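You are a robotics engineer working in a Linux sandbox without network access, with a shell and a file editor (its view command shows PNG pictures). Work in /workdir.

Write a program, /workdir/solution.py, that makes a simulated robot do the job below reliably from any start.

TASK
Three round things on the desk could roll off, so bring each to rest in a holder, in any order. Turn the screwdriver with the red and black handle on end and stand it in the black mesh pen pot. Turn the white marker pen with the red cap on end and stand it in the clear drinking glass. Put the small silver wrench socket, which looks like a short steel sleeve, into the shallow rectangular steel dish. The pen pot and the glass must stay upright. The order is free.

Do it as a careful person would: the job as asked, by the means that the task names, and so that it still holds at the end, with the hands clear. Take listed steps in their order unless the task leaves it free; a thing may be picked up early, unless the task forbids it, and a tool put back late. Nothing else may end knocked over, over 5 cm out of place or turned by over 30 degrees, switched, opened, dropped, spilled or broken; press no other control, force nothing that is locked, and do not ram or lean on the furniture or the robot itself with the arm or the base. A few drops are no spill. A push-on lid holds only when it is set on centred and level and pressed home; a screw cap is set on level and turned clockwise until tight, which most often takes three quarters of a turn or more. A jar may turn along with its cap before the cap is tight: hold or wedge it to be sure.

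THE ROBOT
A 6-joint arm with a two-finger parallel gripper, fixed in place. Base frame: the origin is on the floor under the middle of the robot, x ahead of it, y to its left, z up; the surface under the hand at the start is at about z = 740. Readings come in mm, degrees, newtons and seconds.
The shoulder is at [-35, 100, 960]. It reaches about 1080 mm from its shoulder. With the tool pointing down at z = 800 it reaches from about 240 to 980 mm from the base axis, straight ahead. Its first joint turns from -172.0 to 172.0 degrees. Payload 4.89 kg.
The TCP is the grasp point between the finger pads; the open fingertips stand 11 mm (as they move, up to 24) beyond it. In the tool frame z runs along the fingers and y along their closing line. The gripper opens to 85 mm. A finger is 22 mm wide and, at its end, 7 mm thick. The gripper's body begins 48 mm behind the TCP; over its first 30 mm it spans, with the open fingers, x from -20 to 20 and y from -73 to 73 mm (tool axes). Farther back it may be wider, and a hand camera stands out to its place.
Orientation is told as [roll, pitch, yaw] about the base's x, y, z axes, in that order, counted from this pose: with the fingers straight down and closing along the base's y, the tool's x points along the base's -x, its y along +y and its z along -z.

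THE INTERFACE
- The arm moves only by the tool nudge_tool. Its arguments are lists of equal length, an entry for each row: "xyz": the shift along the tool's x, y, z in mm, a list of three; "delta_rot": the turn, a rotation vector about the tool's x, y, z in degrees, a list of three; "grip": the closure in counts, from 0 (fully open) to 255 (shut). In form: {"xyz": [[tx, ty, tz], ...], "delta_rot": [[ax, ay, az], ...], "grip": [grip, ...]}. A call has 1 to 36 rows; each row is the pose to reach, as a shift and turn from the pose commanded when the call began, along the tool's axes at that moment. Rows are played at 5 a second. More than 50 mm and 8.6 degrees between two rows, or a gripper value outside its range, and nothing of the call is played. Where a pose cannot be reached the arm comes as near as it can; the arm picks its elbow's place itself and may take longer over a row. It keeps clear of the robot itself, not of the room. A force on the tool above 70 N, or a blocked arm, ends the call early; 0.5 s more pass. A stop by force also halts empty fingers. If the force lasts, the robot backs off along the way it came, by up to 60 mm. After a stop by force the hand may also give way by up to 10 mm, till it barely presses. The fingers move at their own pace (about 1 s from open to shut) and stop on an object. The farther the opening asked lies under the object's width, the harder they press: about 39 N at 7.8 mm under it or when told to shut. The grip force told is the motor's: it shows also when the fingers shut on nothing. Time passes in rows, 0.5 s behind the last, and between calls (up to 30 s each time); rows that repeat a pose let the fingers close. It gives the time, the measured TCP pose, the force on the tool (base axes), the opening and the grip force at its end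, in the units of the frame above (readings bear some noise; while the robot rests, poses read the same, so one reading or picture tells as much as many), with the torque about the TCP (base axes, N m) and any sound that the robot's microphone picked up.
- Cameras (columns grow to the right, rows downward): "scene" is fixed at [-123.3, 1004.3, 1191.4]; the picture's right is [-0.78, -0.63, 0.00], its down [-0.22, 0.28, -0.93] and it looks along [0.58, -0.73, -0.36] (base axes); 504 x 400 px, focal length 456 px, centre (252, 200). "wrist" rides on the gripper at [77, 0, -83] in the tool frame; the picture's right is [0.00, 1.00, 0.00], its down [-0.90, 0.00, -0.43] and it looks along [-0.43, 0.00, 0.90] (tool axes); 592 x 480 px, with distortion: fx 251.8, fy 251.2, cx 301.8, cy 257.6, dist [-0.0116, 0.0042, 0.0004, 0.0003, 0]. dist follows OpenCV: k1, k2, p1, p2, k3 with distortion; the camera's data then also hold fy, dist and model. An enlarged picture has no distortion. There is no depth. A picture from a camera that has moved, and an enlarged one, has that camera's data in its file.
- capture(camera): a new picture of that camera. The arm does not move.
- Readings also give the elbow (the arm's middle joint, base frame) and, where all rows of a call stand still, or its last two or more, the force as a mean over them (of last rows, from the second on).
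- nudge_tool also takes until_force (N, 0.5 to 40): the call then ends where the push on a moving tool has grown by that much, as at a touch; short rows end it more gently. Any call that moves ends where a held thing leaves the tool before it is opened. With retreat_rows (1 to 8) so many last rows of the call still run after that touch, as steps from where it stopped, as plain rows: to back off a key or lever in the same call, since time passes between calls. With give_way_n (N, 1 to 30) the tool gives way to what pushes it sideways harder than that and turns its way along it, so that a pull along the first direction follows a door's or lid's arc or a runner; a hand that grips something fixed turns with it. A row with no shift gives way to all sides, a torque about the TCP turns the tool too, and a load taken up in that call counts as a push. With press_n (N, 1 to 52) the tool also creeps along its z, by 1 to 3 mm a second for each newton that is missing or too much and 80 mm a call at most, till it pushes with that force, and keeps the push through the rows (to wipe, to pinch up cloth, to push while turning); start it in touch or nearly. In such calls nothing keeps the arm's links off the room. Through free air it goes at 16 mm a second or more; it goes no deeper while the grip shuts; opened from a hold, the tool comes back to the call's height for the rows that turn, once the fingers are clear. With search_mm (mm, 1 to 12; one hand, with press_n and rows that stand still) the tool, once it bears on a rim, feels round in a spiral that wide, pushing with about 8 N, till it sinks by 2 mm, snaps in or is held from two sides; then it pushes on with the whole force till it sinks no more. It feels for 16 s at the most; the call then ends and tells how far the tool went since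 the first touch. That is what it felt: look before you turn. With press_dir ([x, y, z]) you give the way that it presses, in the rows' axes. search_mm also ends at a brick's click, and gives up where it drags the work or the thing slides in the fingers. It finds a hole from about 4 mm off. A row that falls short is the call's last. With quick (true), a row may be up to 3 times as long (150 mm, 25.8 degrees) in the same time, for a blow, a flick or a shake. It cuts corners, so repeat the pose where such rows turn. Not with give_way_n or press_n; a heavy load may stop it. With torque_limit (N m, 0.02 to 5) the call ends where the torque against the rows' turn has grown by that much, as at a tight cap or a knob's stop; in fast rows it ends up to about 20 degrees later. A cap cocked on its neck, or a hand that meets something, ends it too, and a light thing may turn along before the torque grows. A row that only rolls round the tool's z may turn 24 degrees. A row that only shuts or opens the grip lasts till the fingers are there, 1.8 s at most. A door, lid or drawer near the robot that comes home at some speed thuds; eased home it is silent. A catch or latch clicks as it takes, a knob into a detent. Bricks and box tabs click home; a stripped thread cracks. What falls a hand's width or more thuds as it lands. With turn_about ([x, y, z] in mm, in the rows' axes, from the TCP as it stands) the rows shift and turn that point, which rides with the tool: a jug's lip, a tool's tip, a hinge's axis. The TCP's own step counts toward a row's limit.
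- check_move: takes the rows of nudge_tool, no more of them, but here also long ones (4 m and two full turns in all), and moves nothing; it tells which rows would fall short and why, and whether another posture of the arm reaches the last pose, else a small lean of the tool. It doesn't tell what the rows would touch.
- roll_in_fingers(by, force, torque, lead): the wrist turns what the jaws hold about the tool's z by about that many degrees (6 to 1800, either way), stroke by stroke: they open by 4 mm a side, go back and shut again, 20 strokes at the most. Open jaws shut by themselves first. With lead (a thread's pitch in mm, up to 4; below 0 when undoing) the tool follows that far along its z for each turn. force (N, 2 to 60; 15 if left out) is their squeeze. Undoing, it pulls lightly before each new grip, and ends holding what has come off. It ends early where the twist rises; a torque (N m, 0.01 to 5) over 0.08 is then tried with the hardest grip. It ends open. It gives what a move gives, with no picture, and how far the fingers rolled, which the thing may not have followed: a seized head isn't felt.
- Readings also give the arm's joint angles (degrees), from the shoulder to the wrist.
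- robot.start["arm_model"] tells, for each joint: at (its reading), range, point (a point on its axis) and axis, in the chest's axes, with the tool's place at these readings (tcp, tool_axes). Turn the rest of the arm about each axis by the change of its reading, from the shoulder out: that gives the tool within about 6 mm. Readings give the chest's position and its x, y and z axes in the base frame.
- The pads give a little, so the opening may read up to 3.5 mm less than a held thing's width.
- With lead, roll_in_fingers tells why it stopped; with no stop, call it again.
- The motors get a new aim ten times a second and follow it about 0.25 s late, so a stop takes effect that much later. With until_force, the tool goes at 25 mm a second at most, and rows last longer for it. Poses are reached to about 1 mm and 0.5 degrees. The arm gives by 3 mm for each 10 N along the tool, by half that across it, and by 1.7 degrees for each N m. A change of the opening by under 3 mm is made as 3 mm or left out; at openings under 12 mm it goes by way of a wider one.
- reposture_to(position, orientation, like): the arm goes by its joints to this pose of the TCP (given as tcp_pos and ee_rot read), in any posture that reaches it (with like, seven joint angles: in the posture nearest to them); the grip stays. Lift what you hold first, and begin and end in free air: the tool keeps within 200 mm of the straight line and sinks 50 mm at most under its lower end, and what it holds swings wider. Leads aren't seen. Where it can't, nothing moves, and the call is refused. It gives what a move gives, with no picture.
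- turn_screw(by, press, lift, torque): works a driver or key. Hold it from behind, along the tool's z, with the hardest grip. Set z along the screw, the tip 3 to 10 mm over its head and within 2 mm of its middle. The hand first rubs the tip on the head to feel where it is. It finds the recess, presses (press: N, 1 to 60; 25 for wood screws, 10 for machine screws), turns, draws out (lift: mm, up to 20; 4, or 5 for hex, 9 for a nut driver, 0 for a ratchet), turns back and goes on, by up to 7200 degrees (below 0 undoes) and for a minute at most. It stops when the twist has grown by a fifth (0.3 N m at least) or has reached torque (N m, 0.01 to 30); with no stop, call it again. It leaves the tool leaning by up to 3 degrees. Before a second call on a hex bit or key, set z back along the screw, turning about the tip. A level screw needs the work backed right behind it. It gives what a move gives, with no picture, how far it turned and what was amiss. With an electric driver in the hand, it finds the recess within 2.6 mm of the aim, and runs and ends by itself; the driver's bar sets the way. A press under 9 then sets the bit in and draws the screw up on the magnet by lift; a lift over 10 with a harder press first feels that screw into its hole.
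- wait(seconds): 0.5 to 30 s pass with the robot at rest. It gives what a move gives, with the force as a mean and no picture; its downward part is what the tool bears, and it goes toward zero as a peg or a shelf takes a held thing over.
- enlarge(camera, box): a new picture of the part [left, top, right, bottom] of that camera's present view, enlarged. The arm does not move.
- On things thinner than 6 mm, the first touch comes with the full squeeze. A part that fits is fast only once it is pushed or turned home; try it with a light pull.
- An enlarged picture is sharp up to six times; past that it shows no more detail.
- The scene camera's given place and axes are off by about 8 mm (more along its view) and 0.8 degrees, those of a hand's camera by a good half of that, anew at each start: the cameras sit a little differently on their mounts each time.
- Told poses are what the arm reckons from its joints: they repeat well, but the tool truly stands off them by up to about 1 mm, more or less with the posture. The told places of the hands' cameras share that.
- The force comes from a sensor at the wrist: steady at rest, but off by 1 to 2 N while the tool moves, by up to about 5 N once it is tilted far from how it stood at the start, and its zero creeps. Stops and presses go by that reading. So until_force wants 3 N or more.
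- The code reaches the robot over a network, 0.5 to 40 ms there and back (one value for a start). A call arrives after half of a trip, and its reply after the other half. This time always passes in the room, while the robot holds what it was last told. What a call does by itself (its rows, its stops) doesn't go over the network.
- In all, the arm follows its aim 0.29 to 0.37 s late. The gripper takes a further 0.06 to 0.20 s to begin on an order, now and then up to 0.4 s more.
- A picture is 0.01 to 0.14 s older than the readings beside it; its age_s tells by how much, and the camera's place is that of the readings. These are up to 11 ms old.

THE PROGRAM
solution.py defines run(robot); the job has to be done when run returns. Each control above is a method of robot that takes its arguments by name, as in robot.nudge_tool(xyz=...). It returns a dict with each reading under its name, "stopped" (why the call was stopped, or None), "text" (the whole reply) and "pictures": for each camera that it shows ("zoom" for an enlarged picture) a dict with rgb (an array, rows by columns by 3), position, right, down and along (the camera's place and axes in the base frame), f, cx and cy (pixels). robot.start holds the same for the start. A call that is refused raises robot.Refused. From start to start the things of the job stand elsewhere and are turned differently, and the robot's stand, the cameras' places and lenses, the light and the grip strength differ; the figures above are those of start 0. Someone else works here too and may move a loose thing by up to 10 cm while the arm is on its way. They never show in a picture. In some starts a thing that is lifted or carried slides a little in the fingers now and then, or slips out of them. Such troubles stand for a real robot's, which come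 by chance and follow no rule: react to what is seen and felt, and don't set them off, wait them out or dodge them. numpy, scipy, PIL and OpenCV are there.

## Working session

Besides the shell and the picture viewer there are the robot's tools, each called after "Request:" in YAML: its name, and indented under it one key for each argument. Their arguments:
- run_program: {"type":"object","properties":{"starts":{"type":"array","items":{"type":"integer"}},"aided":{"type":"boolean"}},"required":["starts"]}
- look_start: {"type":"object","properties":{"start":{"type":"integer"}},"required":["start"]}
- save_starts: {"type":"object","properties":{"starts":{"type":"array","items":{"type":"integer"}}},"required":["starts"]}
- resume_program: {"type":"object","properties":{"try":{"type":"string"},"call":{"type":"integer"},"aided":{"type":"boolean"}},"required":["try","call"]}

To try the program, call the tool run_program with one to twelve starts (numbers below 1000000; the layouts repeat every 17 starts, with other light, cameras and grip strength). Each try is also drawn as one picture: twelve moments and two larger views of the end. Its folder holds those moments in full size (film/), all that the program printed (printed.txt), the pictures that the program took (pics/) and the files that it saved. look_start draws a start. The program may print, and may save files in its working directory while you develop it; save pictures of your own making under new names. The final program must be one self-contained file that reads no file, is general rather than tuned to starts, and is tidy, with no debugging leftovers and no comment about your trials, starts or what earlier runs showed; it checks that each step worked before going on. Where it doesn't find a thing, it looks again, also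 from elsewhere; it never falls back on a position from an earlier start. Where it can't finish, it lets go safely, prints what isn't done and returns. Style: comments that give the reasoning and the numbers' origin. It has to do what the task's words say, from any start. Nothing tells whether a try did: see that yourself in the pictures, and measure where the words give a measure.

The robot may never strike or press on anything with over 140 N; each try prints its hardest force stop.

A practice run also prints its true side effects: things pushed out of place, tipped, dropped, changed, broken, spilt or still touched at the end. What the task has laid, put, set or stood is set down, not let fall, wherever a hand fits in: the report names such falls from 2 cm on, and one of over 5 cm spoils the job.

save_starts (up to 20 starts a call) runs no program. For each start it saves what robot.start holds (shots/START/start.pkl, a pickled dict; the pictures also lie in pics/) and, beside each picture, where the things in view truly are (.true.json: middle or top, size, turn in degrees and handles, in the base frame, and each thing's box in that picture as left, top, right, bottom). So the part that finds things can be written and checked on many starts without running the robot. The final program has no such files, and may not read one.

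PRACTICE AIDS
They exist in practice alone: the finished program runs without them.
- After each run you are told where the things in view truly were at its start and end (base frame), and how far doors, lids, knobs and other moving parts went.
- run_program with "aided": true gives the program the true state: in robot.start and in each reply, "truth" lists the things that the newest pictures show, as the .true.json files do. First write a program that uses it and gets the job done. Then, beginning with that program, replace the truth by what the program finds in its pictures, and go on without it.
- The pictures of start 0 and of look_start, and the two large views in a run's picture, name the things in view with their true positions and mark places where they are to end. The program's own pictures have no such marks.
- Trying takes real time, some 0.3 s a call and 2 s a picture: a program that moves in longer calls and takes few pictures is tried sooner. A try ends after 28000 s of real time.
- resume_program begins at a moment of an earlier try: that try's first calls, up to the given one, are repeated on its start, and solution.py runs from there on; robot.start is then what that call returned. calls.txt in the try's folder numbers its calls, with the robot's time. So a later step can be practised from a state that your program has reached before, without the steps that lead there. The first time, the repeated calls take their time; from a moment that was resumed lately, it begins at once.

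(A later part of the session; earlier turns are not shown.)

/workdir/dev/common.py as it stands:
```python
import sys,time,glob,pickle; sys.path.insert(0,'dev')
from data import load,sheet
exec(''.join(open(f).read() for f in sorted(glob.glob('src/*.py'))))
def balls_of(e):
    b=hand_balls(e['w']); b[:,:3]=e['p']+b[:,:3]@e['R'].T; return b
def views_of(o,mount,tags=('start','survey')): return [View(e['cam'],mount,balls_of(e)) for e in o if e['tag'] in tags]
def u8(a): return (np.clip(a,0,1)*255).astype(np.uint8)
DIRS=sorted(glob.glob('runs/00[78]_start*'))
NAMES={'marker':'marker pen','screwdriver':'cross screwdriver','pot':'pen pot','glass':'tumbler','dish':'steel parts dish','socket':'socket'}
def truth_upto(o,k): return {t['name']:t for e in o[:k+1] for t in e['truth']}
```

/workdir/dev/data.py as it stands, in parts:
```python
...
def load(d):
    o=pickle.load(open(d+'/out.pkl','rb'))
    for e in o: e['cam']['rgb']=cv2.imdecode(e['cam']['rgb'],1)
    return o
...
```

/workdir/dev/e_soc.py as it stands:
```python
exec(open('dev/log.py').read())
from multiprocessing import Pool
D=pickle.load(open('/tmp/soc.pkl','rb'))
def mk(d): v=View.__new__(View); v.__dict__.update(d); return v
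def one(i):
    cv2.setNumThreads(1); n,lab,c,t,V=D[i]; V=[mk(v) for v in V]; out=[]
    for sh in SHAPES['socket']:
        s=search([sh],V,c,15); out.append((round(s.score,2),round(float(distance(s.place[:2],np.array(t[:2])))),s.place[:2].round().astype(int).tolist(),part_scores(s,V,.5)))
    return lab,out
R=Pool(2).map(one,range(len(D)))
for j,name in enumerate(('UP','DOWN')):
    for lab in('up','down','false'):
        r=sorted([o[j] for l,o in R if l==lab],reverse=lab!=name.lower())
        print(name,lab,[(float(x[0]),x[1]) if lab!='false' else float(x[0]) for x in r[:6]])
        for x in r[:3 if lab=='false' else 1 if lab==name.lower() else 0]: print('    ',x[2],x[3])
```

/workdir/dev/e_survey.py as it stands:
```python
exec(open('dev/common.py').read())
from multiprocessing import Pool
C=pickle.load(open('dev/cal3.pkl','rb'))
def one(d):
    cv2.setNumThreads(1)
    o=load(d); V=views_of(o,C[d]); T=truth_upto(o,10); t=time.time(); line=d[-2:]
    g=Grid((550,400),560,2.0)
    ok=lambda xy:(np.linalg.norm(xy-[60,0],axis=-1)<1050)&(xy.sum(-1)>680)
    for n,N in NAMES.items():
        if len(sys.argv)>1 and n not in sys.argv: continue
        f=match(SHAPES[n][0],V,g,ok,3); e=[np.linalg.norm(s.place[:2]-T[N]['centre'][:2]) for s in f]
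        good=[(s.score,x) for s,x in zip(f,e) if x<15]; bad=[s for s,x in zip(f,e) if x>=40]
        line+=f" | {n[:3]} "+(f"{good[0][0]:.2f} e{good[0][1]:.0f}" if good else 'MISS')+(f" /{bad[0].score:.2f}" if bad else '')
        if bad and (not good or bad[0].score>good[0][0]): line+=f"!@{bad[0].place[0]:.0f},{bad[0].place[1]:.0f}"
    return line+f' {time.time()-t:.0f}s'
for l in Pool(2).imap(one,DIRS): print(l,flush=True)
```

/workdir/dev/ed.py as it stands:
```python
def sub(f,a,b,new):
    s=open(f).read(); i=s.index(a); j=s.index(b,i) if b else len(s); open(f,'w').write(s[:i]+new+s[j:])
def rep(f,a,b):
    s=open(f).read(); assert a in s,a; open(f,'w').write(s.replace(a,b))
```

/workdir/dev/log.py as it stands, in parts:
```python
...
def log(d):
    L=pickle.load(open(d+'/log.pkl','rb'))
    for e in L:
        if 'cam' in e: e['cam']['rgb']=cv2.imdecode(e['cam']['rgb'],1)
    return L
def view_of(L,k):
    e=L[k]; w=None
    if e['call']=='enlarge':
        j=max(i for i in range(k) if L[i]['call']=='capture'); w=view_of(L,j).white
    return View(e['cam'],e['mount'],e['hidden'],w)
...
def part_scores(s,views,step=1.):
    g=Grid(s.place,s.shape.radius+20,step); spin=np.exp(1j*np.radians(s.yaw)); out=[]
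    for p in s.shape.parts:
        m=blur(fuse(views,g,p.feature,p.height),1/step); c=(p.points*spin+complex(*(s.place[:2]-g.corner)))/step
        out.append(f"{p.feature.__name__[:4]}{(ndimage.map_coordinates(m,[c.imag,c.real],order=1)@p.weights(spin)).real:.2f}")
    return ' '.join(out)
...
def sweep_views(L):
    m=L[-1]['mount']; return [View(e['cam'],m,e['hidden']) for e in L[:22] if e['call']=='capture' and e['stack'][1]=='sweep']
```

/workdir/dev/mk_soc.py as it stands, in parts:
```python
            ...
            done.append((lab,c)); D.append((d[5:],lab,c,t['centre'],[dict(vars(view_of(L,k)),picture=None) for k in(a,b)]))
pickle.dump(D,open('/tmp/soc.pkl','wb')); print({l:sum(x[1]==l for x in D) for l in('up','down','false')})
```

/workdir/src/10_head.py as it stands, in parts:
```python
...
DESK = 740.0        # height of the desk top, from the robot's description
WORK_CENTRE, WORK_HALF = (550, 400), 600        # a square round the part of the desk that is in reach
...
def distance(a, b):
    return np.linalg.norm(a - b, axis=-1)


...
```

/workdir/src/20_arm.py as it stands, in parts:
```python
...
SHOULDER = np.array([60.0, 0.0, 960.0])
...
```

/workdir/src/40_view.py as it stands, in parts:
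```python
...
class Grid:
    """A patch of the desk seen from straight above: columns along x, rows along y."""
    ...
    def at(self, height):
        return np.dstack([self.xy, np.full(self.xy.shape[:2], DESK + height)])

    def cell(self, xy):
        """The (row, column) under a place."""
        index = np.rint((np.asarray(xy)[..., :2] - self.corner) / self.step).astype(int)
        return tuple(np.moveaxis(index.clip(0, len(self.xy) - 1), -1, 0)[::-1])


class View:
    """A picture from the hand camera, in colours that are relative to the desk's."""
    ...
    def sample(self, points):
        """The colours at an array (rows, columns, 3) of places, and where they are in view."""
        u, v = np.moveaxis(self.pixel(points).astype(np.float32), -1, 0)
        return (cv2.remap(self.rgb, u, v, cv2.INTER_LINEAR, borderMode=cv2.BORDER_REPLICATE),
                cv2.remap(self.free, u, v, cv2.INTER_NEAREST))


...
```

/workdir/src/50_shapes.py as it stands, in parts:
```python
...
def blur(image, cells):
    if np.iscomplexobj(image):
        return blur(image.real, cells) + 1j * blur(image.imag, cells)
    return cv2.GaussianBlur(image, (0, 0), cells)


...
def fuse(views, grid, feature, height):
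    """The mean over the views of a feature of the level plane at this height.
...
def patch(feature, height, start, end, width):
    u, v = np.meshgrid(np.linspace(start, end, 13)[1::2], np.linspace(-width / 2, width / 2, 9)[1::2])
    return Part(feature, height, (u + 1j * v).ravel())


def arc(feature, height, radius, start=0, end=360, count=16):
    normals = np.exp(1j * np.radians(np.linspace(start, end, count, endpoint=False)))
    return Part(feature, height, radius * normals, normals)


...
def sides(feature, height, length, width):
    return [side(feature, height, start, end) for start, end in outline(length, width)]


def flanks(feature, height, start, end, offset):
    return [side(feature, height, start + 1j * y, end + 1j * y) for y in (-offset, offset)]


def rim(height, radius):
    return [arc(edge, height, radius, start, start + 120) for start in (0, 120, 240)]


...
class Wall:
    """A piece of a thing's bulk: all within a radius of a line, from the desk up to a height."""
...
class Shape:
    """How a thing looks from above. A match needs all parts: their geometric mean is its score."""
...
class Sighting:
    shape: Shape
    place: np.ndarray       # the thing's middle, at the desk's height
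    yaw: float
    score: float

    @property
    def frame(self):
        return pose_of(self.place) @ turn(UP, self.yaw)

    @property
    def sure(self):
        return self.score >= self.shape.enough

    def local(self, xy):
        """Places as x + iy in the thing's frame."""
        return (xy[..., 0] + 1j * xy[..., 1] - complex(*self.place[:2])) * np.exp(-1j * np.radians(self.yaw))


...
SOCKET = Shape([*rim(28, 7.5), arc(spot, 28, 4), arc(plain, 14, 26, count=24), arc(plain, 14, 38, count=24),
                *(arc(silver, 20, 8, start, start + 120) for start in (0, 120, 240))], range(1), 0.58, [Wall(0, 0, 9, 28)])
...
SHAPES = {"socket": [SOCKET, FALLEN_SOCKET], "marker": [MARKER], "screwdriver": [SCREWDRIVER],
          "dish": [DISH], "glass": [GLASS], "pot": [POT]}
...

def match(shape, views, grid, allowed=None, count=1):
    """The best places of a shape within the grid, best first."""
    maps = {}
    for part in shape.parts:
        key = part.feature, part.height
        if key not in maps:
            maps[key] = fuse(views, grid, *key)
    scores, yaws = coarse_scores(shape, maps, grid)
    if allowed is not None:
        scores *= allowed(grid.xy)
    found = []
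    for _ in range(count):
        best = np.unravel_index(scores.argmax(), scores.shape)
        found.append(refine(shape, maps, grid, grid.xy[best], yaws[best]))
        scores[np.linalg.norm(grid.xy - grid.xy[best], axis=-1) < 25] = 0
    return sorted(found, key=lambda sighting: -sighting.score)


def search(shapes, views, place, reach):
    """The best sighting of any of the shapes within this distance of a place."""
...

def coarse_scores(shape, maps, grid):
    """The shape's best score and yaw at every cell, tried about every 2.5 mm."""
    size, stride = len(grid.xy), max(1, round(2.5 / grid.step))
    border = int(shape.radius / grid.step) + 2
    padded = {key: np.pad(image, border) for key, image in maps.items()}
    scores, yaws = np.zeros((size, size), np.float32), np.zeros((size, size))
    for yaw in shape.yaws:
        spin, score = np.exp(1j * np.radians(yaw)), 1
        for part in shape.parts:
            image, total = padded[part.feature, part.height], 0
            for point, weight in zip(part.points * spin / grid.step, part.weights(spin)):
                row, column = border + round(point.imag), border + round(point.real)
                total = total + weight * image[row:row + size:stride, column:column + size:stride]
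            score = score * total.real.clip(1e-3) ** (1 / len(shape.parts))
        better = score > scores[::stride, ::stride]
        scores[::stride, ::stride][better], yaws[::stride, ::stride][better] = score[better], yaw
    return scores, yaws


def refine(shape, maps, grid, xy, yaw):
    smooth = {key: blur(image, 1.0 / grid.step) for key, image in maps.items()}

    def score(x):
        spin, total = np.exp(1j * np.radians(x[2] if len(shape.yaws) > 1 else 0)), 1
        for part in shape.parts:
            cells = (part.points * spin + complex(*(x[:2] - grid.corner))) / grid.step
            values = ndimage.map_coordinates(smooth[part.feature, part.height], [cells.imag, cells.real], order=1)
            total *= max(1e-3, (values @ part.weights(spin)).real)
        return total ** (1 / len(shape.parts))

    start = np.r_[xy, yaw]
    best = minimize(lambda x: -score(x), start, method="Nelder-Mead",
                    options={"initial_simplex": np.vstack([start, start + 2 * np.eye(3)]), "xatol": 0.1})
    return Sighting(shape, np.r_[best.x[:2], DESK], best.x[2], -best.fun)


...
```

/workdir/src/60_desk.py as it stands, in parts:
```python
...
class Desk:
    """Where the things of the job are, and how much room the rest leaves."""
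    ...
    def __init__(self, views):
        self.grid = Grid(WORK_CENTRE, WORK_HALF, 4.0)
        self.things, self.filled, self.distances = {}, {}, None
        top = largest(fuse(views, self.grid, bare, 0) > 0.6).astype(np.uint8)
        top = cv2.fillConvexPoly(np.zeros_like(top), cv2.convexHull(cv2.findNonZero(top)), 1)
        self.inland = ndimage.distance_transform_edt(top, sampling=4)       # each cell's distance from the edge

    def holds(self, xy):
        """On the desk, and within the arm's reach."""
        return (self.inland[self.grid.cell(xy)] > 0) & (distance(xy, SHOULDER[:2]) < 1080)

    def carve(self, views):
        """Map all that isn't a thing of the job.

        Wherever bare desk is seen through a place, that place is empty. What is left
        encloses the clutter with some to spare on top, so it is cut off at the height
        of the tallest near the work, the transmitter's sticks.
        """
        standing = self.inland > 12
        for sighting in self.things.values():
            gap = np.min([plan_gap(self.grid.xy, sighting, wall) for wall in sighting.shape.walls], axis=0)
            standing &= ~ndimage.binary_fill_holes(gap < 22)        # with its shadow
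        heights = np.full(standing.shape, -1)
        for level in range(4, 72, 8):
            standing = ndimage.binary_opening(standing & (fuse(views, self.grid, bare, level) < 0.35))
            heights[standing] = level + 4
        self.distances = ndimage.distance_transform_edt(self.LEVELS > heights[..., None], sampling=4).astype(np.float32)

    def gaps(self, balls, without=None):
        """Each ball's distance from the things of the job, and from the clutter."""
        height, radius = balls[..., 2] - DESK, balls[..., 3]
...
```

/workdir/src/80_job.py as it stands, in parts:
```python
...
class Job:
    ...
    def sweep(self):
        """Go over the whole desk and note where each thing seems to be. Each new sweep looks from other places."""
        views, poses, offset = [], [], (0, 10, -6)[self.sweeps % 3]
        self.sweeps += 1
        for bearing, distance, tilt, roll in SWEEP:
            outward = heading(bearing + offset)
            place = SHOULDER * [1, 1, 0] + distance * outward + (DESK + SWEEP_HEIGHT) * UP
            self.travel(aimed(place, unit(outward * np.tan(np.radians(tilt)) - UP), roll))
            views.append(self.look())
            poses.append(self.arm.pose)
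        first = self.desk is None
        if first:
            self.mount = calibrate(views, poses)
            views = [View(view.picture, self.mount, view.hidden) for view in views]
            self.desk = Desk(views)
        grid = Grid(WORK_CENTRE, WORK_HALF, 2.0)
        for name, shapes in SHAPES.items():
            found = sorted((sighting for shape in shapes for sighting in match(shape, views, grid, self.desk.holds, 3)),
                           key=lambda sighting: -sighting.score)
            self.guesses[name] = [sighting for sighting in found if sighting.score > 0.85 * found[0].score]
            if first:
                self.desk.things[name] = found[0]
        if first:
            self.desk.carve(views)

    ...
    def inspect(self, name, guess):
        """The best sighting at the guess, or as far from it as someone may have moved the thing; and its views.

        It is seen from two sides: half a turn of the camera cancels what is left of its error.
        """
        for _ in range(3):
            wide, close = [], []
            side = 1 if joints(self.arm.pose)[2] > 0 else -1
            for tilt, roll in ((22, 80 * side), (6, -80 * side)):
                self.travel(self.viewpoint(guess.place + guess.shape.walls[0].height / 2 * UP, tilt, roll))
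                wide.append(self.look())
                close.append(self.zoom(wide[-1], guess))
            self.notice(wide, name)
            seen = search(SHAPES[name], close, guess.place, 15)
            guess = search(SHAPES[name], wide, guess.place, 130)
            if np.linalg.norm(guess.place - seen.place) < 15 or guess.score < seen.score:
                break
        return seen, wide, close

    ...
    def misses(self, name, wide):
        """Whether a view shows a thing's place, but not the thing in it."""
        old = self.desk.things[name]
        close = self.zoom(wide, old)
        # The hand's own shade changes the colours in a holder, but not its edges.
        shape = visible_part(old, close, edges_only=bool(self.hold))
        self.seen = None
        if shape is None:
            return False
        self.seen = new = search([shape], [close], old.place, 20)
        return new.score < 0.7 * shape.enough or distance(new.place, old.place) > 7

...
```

```bash
cd /workdir && grep -n -A3 "^SOCKET\|^FALLEN" /tmp/src_old/*.py | cut -c1-220; cat dev/log.py; ls runs | tail -30; python dev/e_soc.py; cat dev/e_near2.py
```

```text
/tmp/src_old/50_shapes.py:180:SOCKET = Shape([*rim(28, 7.5), arc(spot, 28, 4), arc(plain, 14, 26, count=24),
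/tmp/src_old/50_shapes.py-181-                *(arc(grey, 14, 8, start, start + 120) for start in (0, 120, 240))], range(1), 0.58, [Wall(0, 0, 9, 28)])
/tmp/src_old/50_shapes.py:182:FALLEN_SOCKET = Shape([*sides(edge, 9, 28, 18), patch(grey, 12, -14, 14, 16), patch(spot, 12, -14, 14, 16),
/tmp/src_old/50_shapes.py-183-                       arc(plain, 9, 30, count=24)], range(0, 180, 10), 0.5, [Wall(-8, 8, 10, 18)])
/tmp/src_old/50_shapes.py-184-SHAPES = {"socket": [SOCKET], "marker": [MARKER], "screwdriver": [SCREWDRIVER],
/tmp/src_old/50_shapes.py-185-          "dish": [DISH], "glass": [GLASS], "pot": [POT]}
exec(open('dev/common.py').read())
def log(d):
    L=pickle.load(open(d+'/log.pkl','rb'))
    for e in L:
        if 'cam' in e: e['cam']['rgb']=cv2.imdecode(e['cam']['rgb'],1)
    return L
def view_of(L,k):
    e=L[k]; w=None
    if e['call']=='enlarge':
        j=max(i for i in range(k) if L[i]['call']=='capture'); w=view_of(L,j).white
    return View(e['cam'],e['mount'],e['hidden'],w)
def shown(L,k,mask=True):
    v=view_of(L,k); im=L[k]['cam']['rgb'].copy()
    if mask: im[(v.free-cv2.erode(v.free,np.ones((3,3))))>0]=(0,255,0)
    cv2.putText(im,f"{L[k]['n']} {L[k]['stack'][1]} {L[k]['stack'][2]}",(4,18),0,.6,(255,0,255),2); return im
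def part_scores(s,views,step=1.):
    g=Grid(s.place,s.shape.radius+20,step); spin=np.exp(1j*np.radians(s.yaw)); out=[]
    for p in s.shape.parts:
        m=blur(fuse(views,g,p.feature,p.height),1/step); c=(p.points*spin+complex(*(s.place[:2]-g.corner)))/step
        out.append(f"{p.feature.__name__[:4]}{(ndimage.map_coordinates(m,[c.imag,c.real],order=1)@p.weights(spin)).real:.2f}")
    return ' '.join(out)
def true_sighting(e,n,shape=None):
    t=e['truth'][n]; return Sighting(shape or SHAPES[n][0],np.r_[t['centre'][:2],DESK],t['yaw'],1)
def sweep_views(L):
    m=L[-1]['mount']; return [View(e['cam'],m,e['hidden']) for e in L[:22] if e['call']=='capture' and e['stack'][1]=='sweep']
007_start22
007_start23
007_start24
007_start25
008_start26
008_start27
008_start28
008_start29
008_start30
008_start31
008_start32
008_start33
009_start0
009_start2
010_start0
010_start13
010_start2
010_start4
011_start0
011_start2
011_start4
011_start7
012_start0
012_start2
012_start4
012_start7
013_start18
013_start20
013_start23
013_start26
UP up [(0.59, 2), (0.61, 1), (0.62, 1), (0.62, 2), (0.62, 3), (0.62, 3)]
     [389, 327] edge0.42 edge0.44 edge0.41 spot0.54 plai0.80 plai0.66 silv0.61 silv0.95 silv0.93
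UP down [(0.51, 10), (0.4, 11), (0.37, 13), (0.31, 7)]
UP false [0.58, 0.57, 0.57, 0.56, 0.54, 0.44]
     [1056, 528] edge0.33 edge0.33 edge0.33 spot0.99 plai0.69 plai0.53 silv0.72 silv0.80 silv0.84
     [985, 459] edge0.28 edge0.32 edge0.30 spot0.99 plai0.58 plai0.58 silv0.70 silv1.00 silv0.96
     [987, 459] edge0.28 edge0.33 edge0.32 spot0.99 plai0.58 plai0.58 silv0.68 silv0.99 silv0.95
DOWN up [(0.85, 3), (0.83, 2), (0.83, 2), (0.83, 0), (0.83, 0), (0.82, 3)]
DOWN down [(0.76, 4), (0.83, 4), (0.83, 5), (0.87, 2)]
     [386, 324] silv0.96 silv1.00 spot0.53 spot0.62 busy0.82 busy0.77 plai0.77 plai0.95 plai0.72 plai0.64
DOWN false [0.8, 0.79, 0.75, 0.74, 0.7, 0.7]
     [844, 664] silv0.79 silv0.78 spot0.74 spot0.80 busy0.87 busy0.85 plai0.91 plai0.94 plai0.67 plai0.71
     [554, 976] silv0.99 silv0.97 spot0.53 spot0.66 busy0.76 busy0.52 plai1.00 plai0.98 plai0.92 plai0.83
     [996, 381] silv0.76 silv0.75 spot0.63 spot0.53 busy0.65 busy0.61 plai1.00 plai0.99 plai0.83 plai0.84
exec(open('dev/common.py').read())
C=pickle.load(open('dev/cal3.pkl','rb'))
for n in sys.argv[1:]:
    N=NAMES[n]; R=[]
    for d in DIRS:
        o=load(d); k=[i for i,e in enumerate(o) if e['tag']=='zoom '+N][0]; T=truth_upto(o,k)[N]
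        w=View(o[k-1]['cam'],C[d],balls_of(o[k])); v=View(o[k]['cam'],C[d],balls_of(o[k]),w.white)
        s=search(SHAPES[n],[v],np.r_[np.add(T['centre'][:2],[5,3]),DESK],15); e=s.place-T['centre']
        R.append((e@heading(T['yaw']),e@heading(T['yaw']+90),(s.yaw-T['yaw']+180)%360-180,s.score))
    R=np.array(R); print(n); print(np.round(R.T,2 ).tolist()[0]); print('mean',R.mean(0).round(2),'sd',R.std(0).round(2),'min score',R[:,3].min().round(2))
```

```bash
cd /workdir && cat > dev/v_soc.py <<'E'
exec(open('dev/log.py').read())
D=pickle.load(open('/tmp/soc.pkl','rb'))
def mk(d): v=View.__new__(View); v.__dict__.update(d); return v
ims=[]; cnt={}
for n,lab,c,t,V in sorted(D,key=lambda d:d[1]):
    cnt[lab]=cnt.get(lab,0)+1
    if lab=='up' and cnt[lab]>4: continue
    g=Grid(c,45,.6)
    row=[u8(mk(v).sample(g.at(14))[0]*.8)[::-1].copy() for v in V]
    im=np.vstack(row); cv2.putText(im,f"{lab} {c[0]:.0f},{c[1]:.0f}",(2,12),0,.42,(255,0,255),1); ims.append(im)
print(cnt)
W=10; ims+=[np.zeros_like(ims[0])]*(-len(ims)%W)
cv2.imwrite('/tmp/v.png',np.vstack([np.hstack(ims[i:i+W]) for i in range(0,len(ims),W)])[...,::-1])
E
python dev/v_soc.py
```

```text
{'down': 4, 'false': 69, 'up': 14}
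```

View /tmp/v.png

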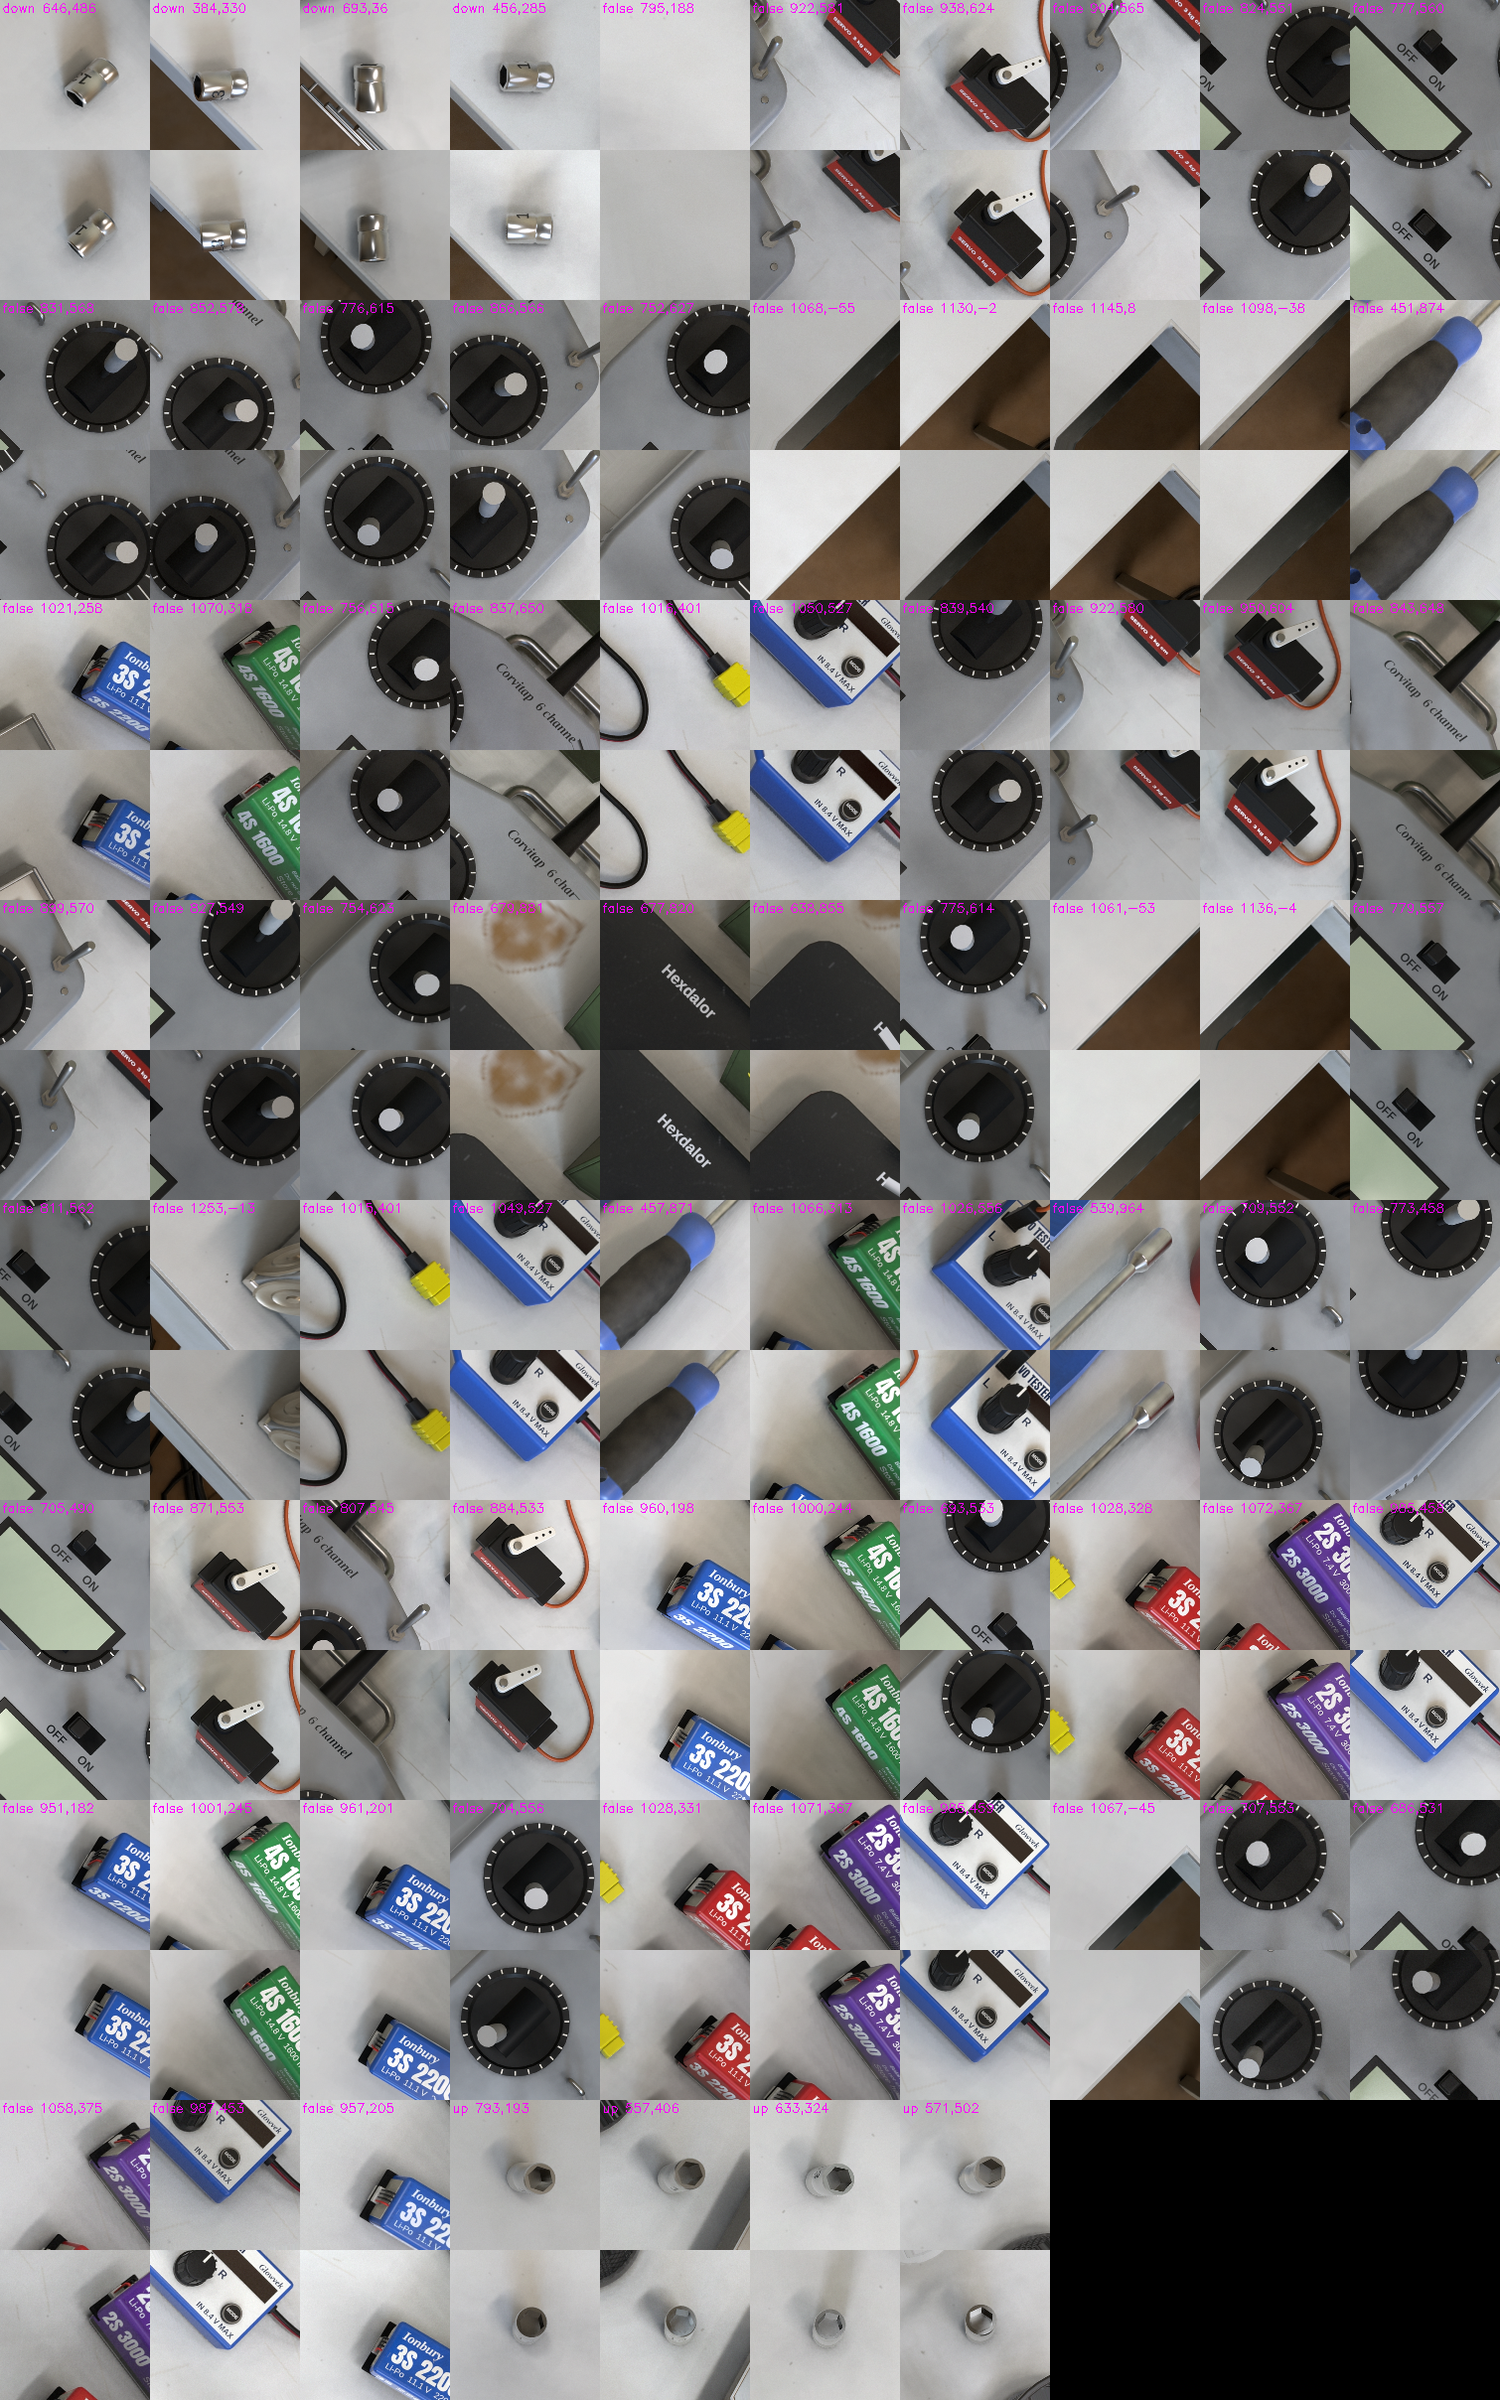

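```bash
cd /workdir && cat > /tmp/v.py <<'E'
exec(open('dev/log.py').read())
D=pickle.load(open('/tmp/soc.pkl','rb')); ims=[]
for d in ('013_start18','013_start23'):
    L=log('runs/'+d); V=sweep_views(L); desk=Desk(V)
    e=[e for e in L if e['things']][0]
    for n,(p,y,s) in e['things'].items(): desk.things[n]=Sighting(SHAPES[n][0],p,y,s)
    desk.carve(V)
    rgb=np.dstack([fuse(V,Grid(WORK_CENTRE,WORK_HALF,4/3),lambda c,s,k=k:c[...,k],10) for k in range(3)]); im=u8(rgb*.8).copy()
    m=desk.distances[...,1]==0
    for mm,col in ((m,(255,0,0)),(ndimage.binary_fill_holes(ndimage.binary_closing(m,iterations=3)),(0,255,0)))[::-1]:
        M=cv2.resize(mm.astype(np.uint8),None,fx=3,fy=3,interpolation=0)[1:-1,1:-1]; im[(M-cv2.erode(M,np.ones((3,3))))>0]=col
    for n,lab,c,t,_ in D:
        if n==d: cv2.circle(im,tuple(((c[:2]-desk.grid.corner)*.75).astype(int).tolist()),4,(255,0,255),-1)
    ims.append(im[::-1][:800,150:])
cv2.imwrite('/tmp/v.png',np.hstack(ims)[...,::-1])
E
python /tmp/v.py; python dev/e_survey.py socket
```

```text
17 | soc 0.69 e1 /0.37 3s
18 | soc 0.68 e1 /0.39 3s
19 | soc 0.67 e1 /0.38 3s
20 | soc 0.53 e4 /0.48 3s
21 | soc 0.70 e1 /0.51 3s
22 | soc 0.67 e1 /0.46 3s
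23 | soc 0.63 e3 /0.48 3s
24 | soc 0.64 e1 /0.37 3s
25 | soc 0.69 e1 /0.38 3s
26 | soc 0.67 e2 /0.41 3s
27 | soc 0.68 e1 /0.39 3s
28 | soc 0.66 e1 /0.46 3s
29 | soc 0.71 e2 /0.36 3s
30 | soc 0.67 e1 /0.37 3s
31 | soc 0.67 e2 /0.41 3s
32 | soc 0.75 e2 /0.36 3s
33 | soc 0.71 e1 /0.38 3s
```

View /tmp/v.png

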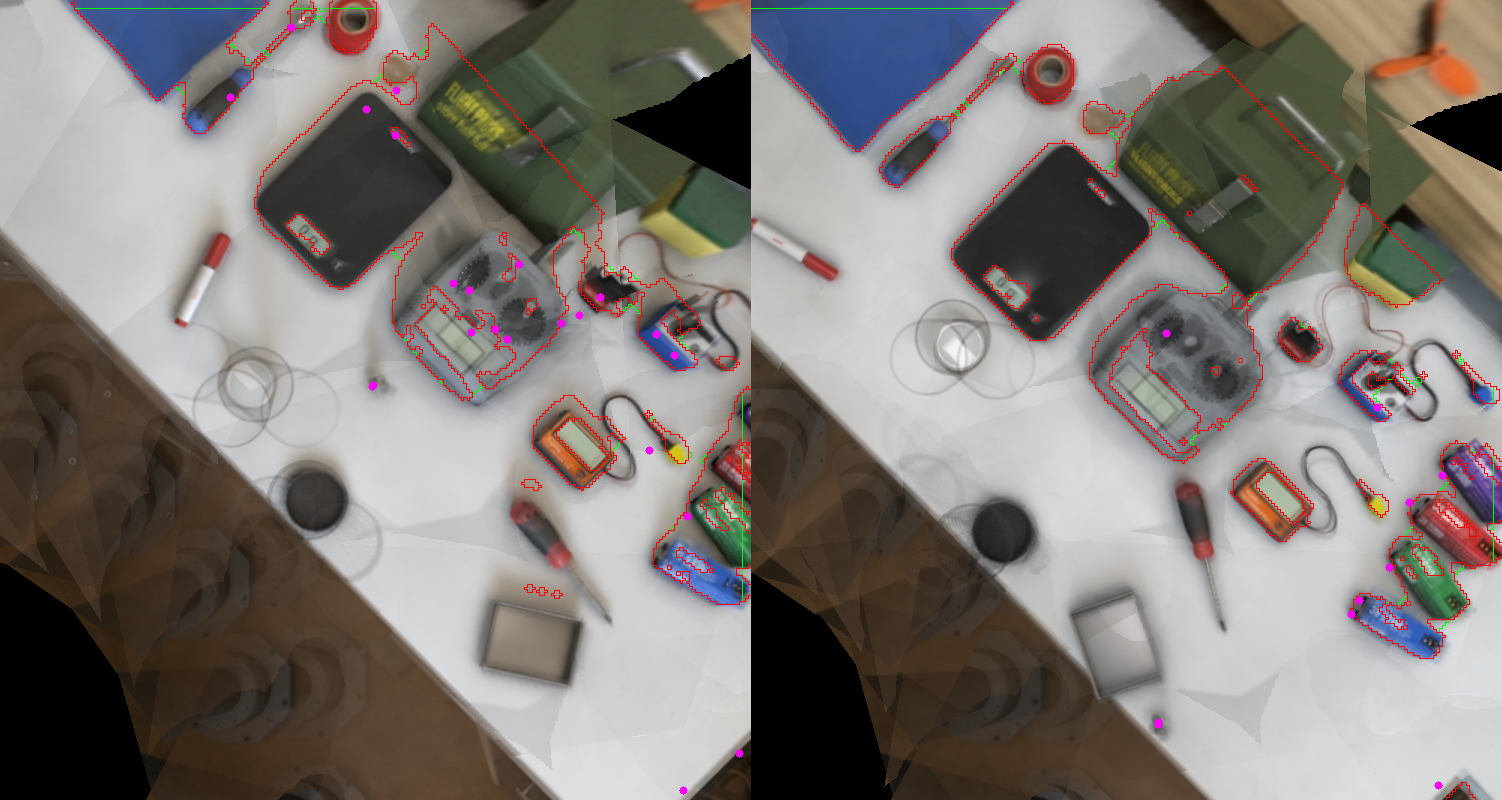

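```bash
cd /workdir && cat dev/ed.py; cat > dev/mk_dens.py <<'E'
exec(open('dev/log.py').read())
M={}
for d in sorted({x[0] for x in pickle.load(open('/tmp/soc.pkl','rb'))}):
    L=log('runs/'+d); V=sweep_views(L); desk=Desk(V)
    e=[e for e in L if e['things']][0]
    for n,(p,y,s) in e['things'].items(): desk.things[n]=Sighting(SHAPES[n][0],p,y,s)
    desk.carve(V); M[d]=(desk.distances[...,1]==0,desk.inland)
pickle.dump(M,open('/tmp/dens.pkl','wb'))
E
python dev/mk_dens.py
cat > dev/e_soc2.py <<'E'
exec(open('dev/log.py').read())
from multiprocessing import Pool
D=pickle.load(open('/tmp/soc.pkl','rb')); M=pickle.load(open('/tmp/dens.pkl','rb')); G=Grid(WORK_CENTRE,WORK_HALF,4.)
exec(open('/tmp/cand.py').read())
def mk(d): v=View.__new__(View); v.__dict__.update(d); return v
def one(i):
    cv2.setNumThreads(1); n,lab,c,t,V=D[i]; V=[mk(v) for v in V]; out=[]
    dens=blur(M[n][0].astype(np.float32),5)
    for sh in CAND.values():
        s=search([sh],V,c,15); out.append((round(float(s.score),2),round(float(distance(s.place[:2],np.array(t[:2])))),round(float(dens[G.cell(s.place)]),2),round(s.yaw),s.place[:2].round().astype(int).tolist(),part_scores(s,V,.5)))
    return lab,out
R=Pool(2).map(one,range(len(D)))
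for j,name in enumerate(CAND):
    for lab in('up','down','false'):
        own=name.lower().startswith(lab)
        r=sorted([o[j] for l,o in R if l==lab],reverse=not own)
        print(name,lab,[x[:4 if own and lab=='down' else 3] if lab!='false' else (x[0],x[2]) for x in r[:7 if lab=='false' else 4]])
        for x in r[:2 if lab=='false' else 1]: print('    ',x[4],x[5])
E
cat > /tmp/cand.py <<'E'
CAND={'UP':SOCKET,
'DOWN1':Shape([*sides(edge, 9, 28, 18), *(patch(feature, 12, 0, end, 16) for feature in (silver, busy) for end in (-14, 14)), patch(spot,12,-14,14,16),
   arc(plain, 9, 24, count=24), arc(plain, 9, 36, count=24)], range(0, 180, 10), 0.5, [Wall(-8, 8, 10, 18)]),
'DOWN2':Shape([*flanks(edge, 9, -12,12, 9), *(patch(feature, 12, start, start+14, 15) for feature in (silver, busy, spot) for start in (-14, 0)), 
   *(arc(plain, 9, 24, a,a+180, count=12) for a in (0,180)), arc(plain, 9, 36, count=24)], range(0, 180, 10), 0.5, [Wall(-8, 8, 10, 18)]),
}
E
python dev/e_soc2.py
```

```text
def sub(f,a,b,new):
    s=open(f).read(); i=s.index(a); j=s.index(b,i) if b else len(s); open(f,'w').write(s[:i]+new+s[j:])
def rep(f,a,b):
    s=open(f).read(); assert a in s,a; open(f,'w').write(s.replace(a,b))
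UP up [(0.59, 2, 0.0), (0.61, 1, 0.0), (0.62, 1, 0.0), (0.62, 2, 0.0)]
     [389, 327] edge0.42 edge0.44 edge0.41 spot0.54 plai0.80 plai0.66 silv0.61 silv0.95 silv0.93
UP down [(0.51, 10, 0.0), (0.4, 11, 0.0), (0.37, 13, 0.0), (0.31, 7, 0.0)]
     [648, 477] edge0.08 edge0.17 edge0.25 spot0.95 plai0.93 plai1.00 silv0.91 silv0.83 silv0.83
UP false [(0.58, 0.49), (0.57, 0.36), (0.57, 0.33), (0.56, 0.54), (0.54, 0.33), (0.44, 0.36), (0.44, 0.77)]
     [1056, 528] edge0.33 edge0.33 edge0.33 spot0.99 plai0.69 plai0.53 silv0.72 silv0.80 silv0.84
     [985, 459] edge0.28 edge0.32 edge0.30 spot0.99 plai0.58 plai0.58 silv0.70 silv1.00 silv0.96
DOWN1 up [(0.5, 7, 0.0), (0.5, 0, 0.0), (0.49, 5, 0.0), (0.49, 2, 0.0)]
     [864, 250] edge0.22 edge0.14 edge0.13 edge0.19 silv0.84 silv0.85 busy0.62 busy0.52 spot0.77 plai1.00 plai1.00
DOWN1 down [(0.41, 2, 0.0, 10), (0.51, 1, 0.0, 1), (0.54, 1, 0.0, 47), (0.55, 2, 0.0, 90)]
     [384, 325] edge0.15 edge0.23 edge0.18 edge0.28 silv0.98 silv1.00 busy0.75 busy0.78 spot0.61 plai0.70 plai0.62
DOWN1 false [(0.43, 0.81), (0.4, 0.3), (0.4, 0.81), (0.39, 0.3), (0.39, 0.34), (0.38, 0.29), (0.35, 0.43)]
     [803, 555] edge0.13 edge-0.01 edge0.10 edge0.53 silv0.88 silv0.90 busy0.49 busy0.48 spot0.60 plai0.71 plai0.76
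     [994, 463] edge0.14 edge0.08 edge0.10 edge0.21 silv0.79 silv0.93 busy0.89 busy0.31 spot0.42 plai0.35 plai0.58
DOWN2 up [(0.67, 5, 0.0), (0.66, 5, 0.0), (0.66, 3, 0.0), (0.66, 2, 0.0)]
     [862, 252] edge0.17 edge0.16 silv0.77 silv0.91 busy0.70 busy0.43 spot0.75 spot0.90 plai1.00 plai1.00 plai1.00
DOWN2 down [(0.62, 3, 0.0, 4), (0.74, 1, 0.0, 0), (0.75, 2, 0.0, 91), (0.76, 0, 0.0, 49)]
     [384, 325] edge0.32 edge0.31 silv0.98 silv1.00 busy0.72 busy0.82 spot0.55 spot0.66 plai0.95 plai0.46 plai0.62
DOWN2 false [(0.69, 0.63), (0.67, 0.46), (0.65, 0.49), (0.65, 0.93), (0.64, 0.18), (0.64, 0.54), (0.63, 0.81)]
     [842, 662] edge0.57 edge0.08 silv0.80 silv0.79 busy0.84 busy0.85 spot0.77 spot0.82 plai0.78 plai0.73 plai0.73
     [553, 980] edge0.38 edge0.11 silv1.00 silv0.99 busy0.69 busy0.41 spot0.58 spot0.68 plai0.99 plai0.92 plai0.83
```

```bash
cd /workdir && cat > /tmp/ed1.py <<'E'
exec(open('dev/ed.py').read())
f='src/50_shapes.py'
sub(f,'SOCKET = Shape(','SHAPES = {','''SOCKET = Shape([*rim(28, 7.5), arc(spot, 28, 4), *(arc(silver, 20, 8, start, start + 120) for start in (0, 120, 240)),
                arc(plain, 14, 26, count=24), arc(plain, 14, 38, count=24)], range(1), 0.54, [Wall(0, 0, 9, 28)])
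FALLEN_SOCKET = Shape([*sides(edge, 9, 28, 18), patch(spot, 12, -14, 14, 16),
                       *(patch(feature, 12, 0, end, 16) for feature in (silver, busy) for end in (-14, 14)),
                       arc(plain, 9, 24, count=24), arc(plain, 9, 36, count=24)],
                      range(0, 180, 10), 0.35, [Wall(-8, 8, 10, 18)])
''')
sub(f,'def match(','def coarse_scores','''def match(shape, views, grid, allowed, count=1):
    """The best places of a shape among the allowed cells of a grid, best first."""
    maps = {key: fuse(views, grid, *key) for key in {(part.feature, part.height) for part in shape.parts}}
    scores, yaws = coarse_scores(shape, maps, grid)
    scores *= allowed
    found = []
    for _ in range(count):
        best = np.unravel_index(scores.argmax(), scores.shape)
        found.append(refine(shape, maps, grid, grid.xy[best], yaws[best]) if scores[best]
                     else Sighting(shape, np.r_[grid.xy.mean(axis=(0, 1)), DESK], 0, 0))
        scores[distance(grid.xy, grid.xy[best]) < 25] = 0
    return sorted(found, key=lambda sighting: -sighting.score)


''')
rep(f,'''    yaw: float
    score: float
''','''    yaw: float
    score: float            # 1 is just enough
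''')
rep(f,'return self.score >= self.shape.enough','return self.score >= 1')
rep(f,'best.x[2], -best.fun)','best.x[2], -best.fun / shape.enough)')
f='src/60_desk.py'
rep(f,'''        self.things, self.filled, self.distances = {}, {}, None
''','''        self.things, self.filled, self.distances = {}, {}, None
        self.crowded = np.zeros(self.grid.xy.shape[:2], bool)
''')
sub(f,'    def holds(','    def carve','''    def holds(self, xy):
        """Where a thing may be: on the desk, within the arm's reach and not among the clutter."""
        cell = self.grid.cell(xy)
        return (self.inland[cell] > 0) & ~self.crowded[cell] & (distance(xy, SHOULDER[:2]) < 1080)

    def search(self, shapes, views, place, reach):
        """The best sighting within this distance of a place. A later shape is only tried if needed."""
        found = []
        for shape in shapes:
            step = (0.5 if shape.radius < 35 else 1.0) if reach < 50 else 1.5
            grid = Grid(place, shape.radius + reach + 5, step)
            found += match(shape, views, grid, self.holds(grid.xy) & (distance(grid.xy, place[:2]) < reach))
            if found[-1].sure:
                break
        return max(found, key=lambda sighting: sighting.score)

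''')
rep(f,'''sampling=4).astype(np.float32)
''','''sampling=4).astype(np.float32)
        # Keys, knobs and tools' ends can look like the socket, but have clutter within some 20 mm.
        self.crowded = blur((heights > 0).astype(np.float32), 5) > 0.15
''')
f='src/80_job.py'
s=open(f).read().replace('= search(','= self.desk.search(').replace('new.score < 0.7 * shape.enough','new.score < 0.7'); open(f,'w').write(s)
sub(f,'''            found = sorted((sighting for shape''','''            self.guesses[name] = [sig''','''            found = match(shapes[0], views, grid, self.desk.holds(grid.xy), count=3)
''')
E
python /tmp/ed1.py
cat >> dev/log.py <<'E'
def desk_of(L):
    V=sweep_views(L); desk=Desk(V)
    for n,(p,y,s) in [e for e in L if e['things']][0]['things'].items(): desk.things[n]=Sighting(SHAPES[n][0],p,y,s)
    desk.carve(V); return desk
E
cat >> dev/common.py <<'E'
def search(shapes,views,place,reach):
    d=Desk.__new__(Desk); d.holds=lambda xy:np.ones(xy.shape[:-1],bool); return d.search(shapes,views,place,reach)
E
cat > /tmp/t.py <<'E'
exec(open('dev/log.py').read())
for d in sorted(glob.glob('runs/013*')):
    L=log(d); desk=desk_of(L); ks=[k for k,e in enumerate(L) if e['call']=='capture' and e['stack'][1]=='sweep']
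    for j in range(10,min(len(ks),30),10):
        V=[view_of(L,k) for k in ks[j:j+10]]; t=np.array(L[ks[j+9]]['truth']['socket']['centre']); g=Grid(WORK_CENTRE,WORK_HALF,2.)
        print(d[-7:],t.round(),[[(round(float(s.score),2),int(distance(s.place[:2],t[:2]))) for s in match(sh,V,g,desk.holds(g.xy),3)] for sh in SHAPES['socket']])
E
python /tmp/t.py
```

```text
start18 [657. 482. 748.] [[(0.69, 411), (0.67, 6), (0.65, 414)], [(1.4, 1), (1.12, 338), (0.99, 281)]]
start18 [657. 482. 748.] [[(0.75, 673), (0.72, 412), (0.7, 653)], [(1.36, 1), (1.07, 337), (0.94, 283)]]
start20 [382. 325. 748.] [[(0.67, 773), (0.65, 357), (0.61, 481)], [(1.01, 4), (1.0, 530), (0.97, 277)]]
start20 [382. 325. 748.] [[(0.68, 669), (0.63, 663), (0.57, 491)], [(1.15, 0), (0.99, 278), (0.96, 530)]]
start23 [691.  29. 748.] [[(0.67, 383), (0.63, 554), (0.63, 19)], [(1.07, 866), (1.04, 7), (0.97, 362)]]
start23 [691.  29. 748.] [[(0.75, 845), (0.7, 384), (0.68, 605)], [(1.06, 861), (0.98, 358), (0.91, 6)]]
start26 [458. 285. 748.] [[(0.7, 462), (0.64, 308), (0.59, 279)], [(1.13, 4), (1.08, 477), (1.04, 459)]]
```

```bash
cd /workdir && cat > /tmp/t.py <<'E'
exec(open('dev/log.py').read())
ims=[]
for d in sorted(glob.glob('runs/013*')):
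    L=log(d); desk=desk_of(L); ks=[k for k,e in enumerate(L) if e['call']=='capture' and e['stack'][1]=='sweep']
    V=[view_of(L,k) for k in ks[10:20]]; g=Grid(WORK_CENTRE,WORK_HALF,2.); row=[]
    for s in match(FALLEN_SOCKET,V,g,desk.holds(g.xy),6):
        G=Grid(s.place,60,.6); im=u8(np.dstack([fuse(V,G,lambda c,s,k=k:c[...,k],9) for k in range(3)])*.8)[::-1].copy()
        cv2.putText(im,f"{s.score:.2f} {s.place[0]:.0f},{s.place[1]:.0f}",(2,14),0,.5,(255,0,255),1); row.append(im)
    ims.append(np.hstack(row))
cv2.imwrite('/tmp/v.png',np.vstack(ims)[...,::-1])
E
python /tmp/t.py
```

```text
(no output)
```

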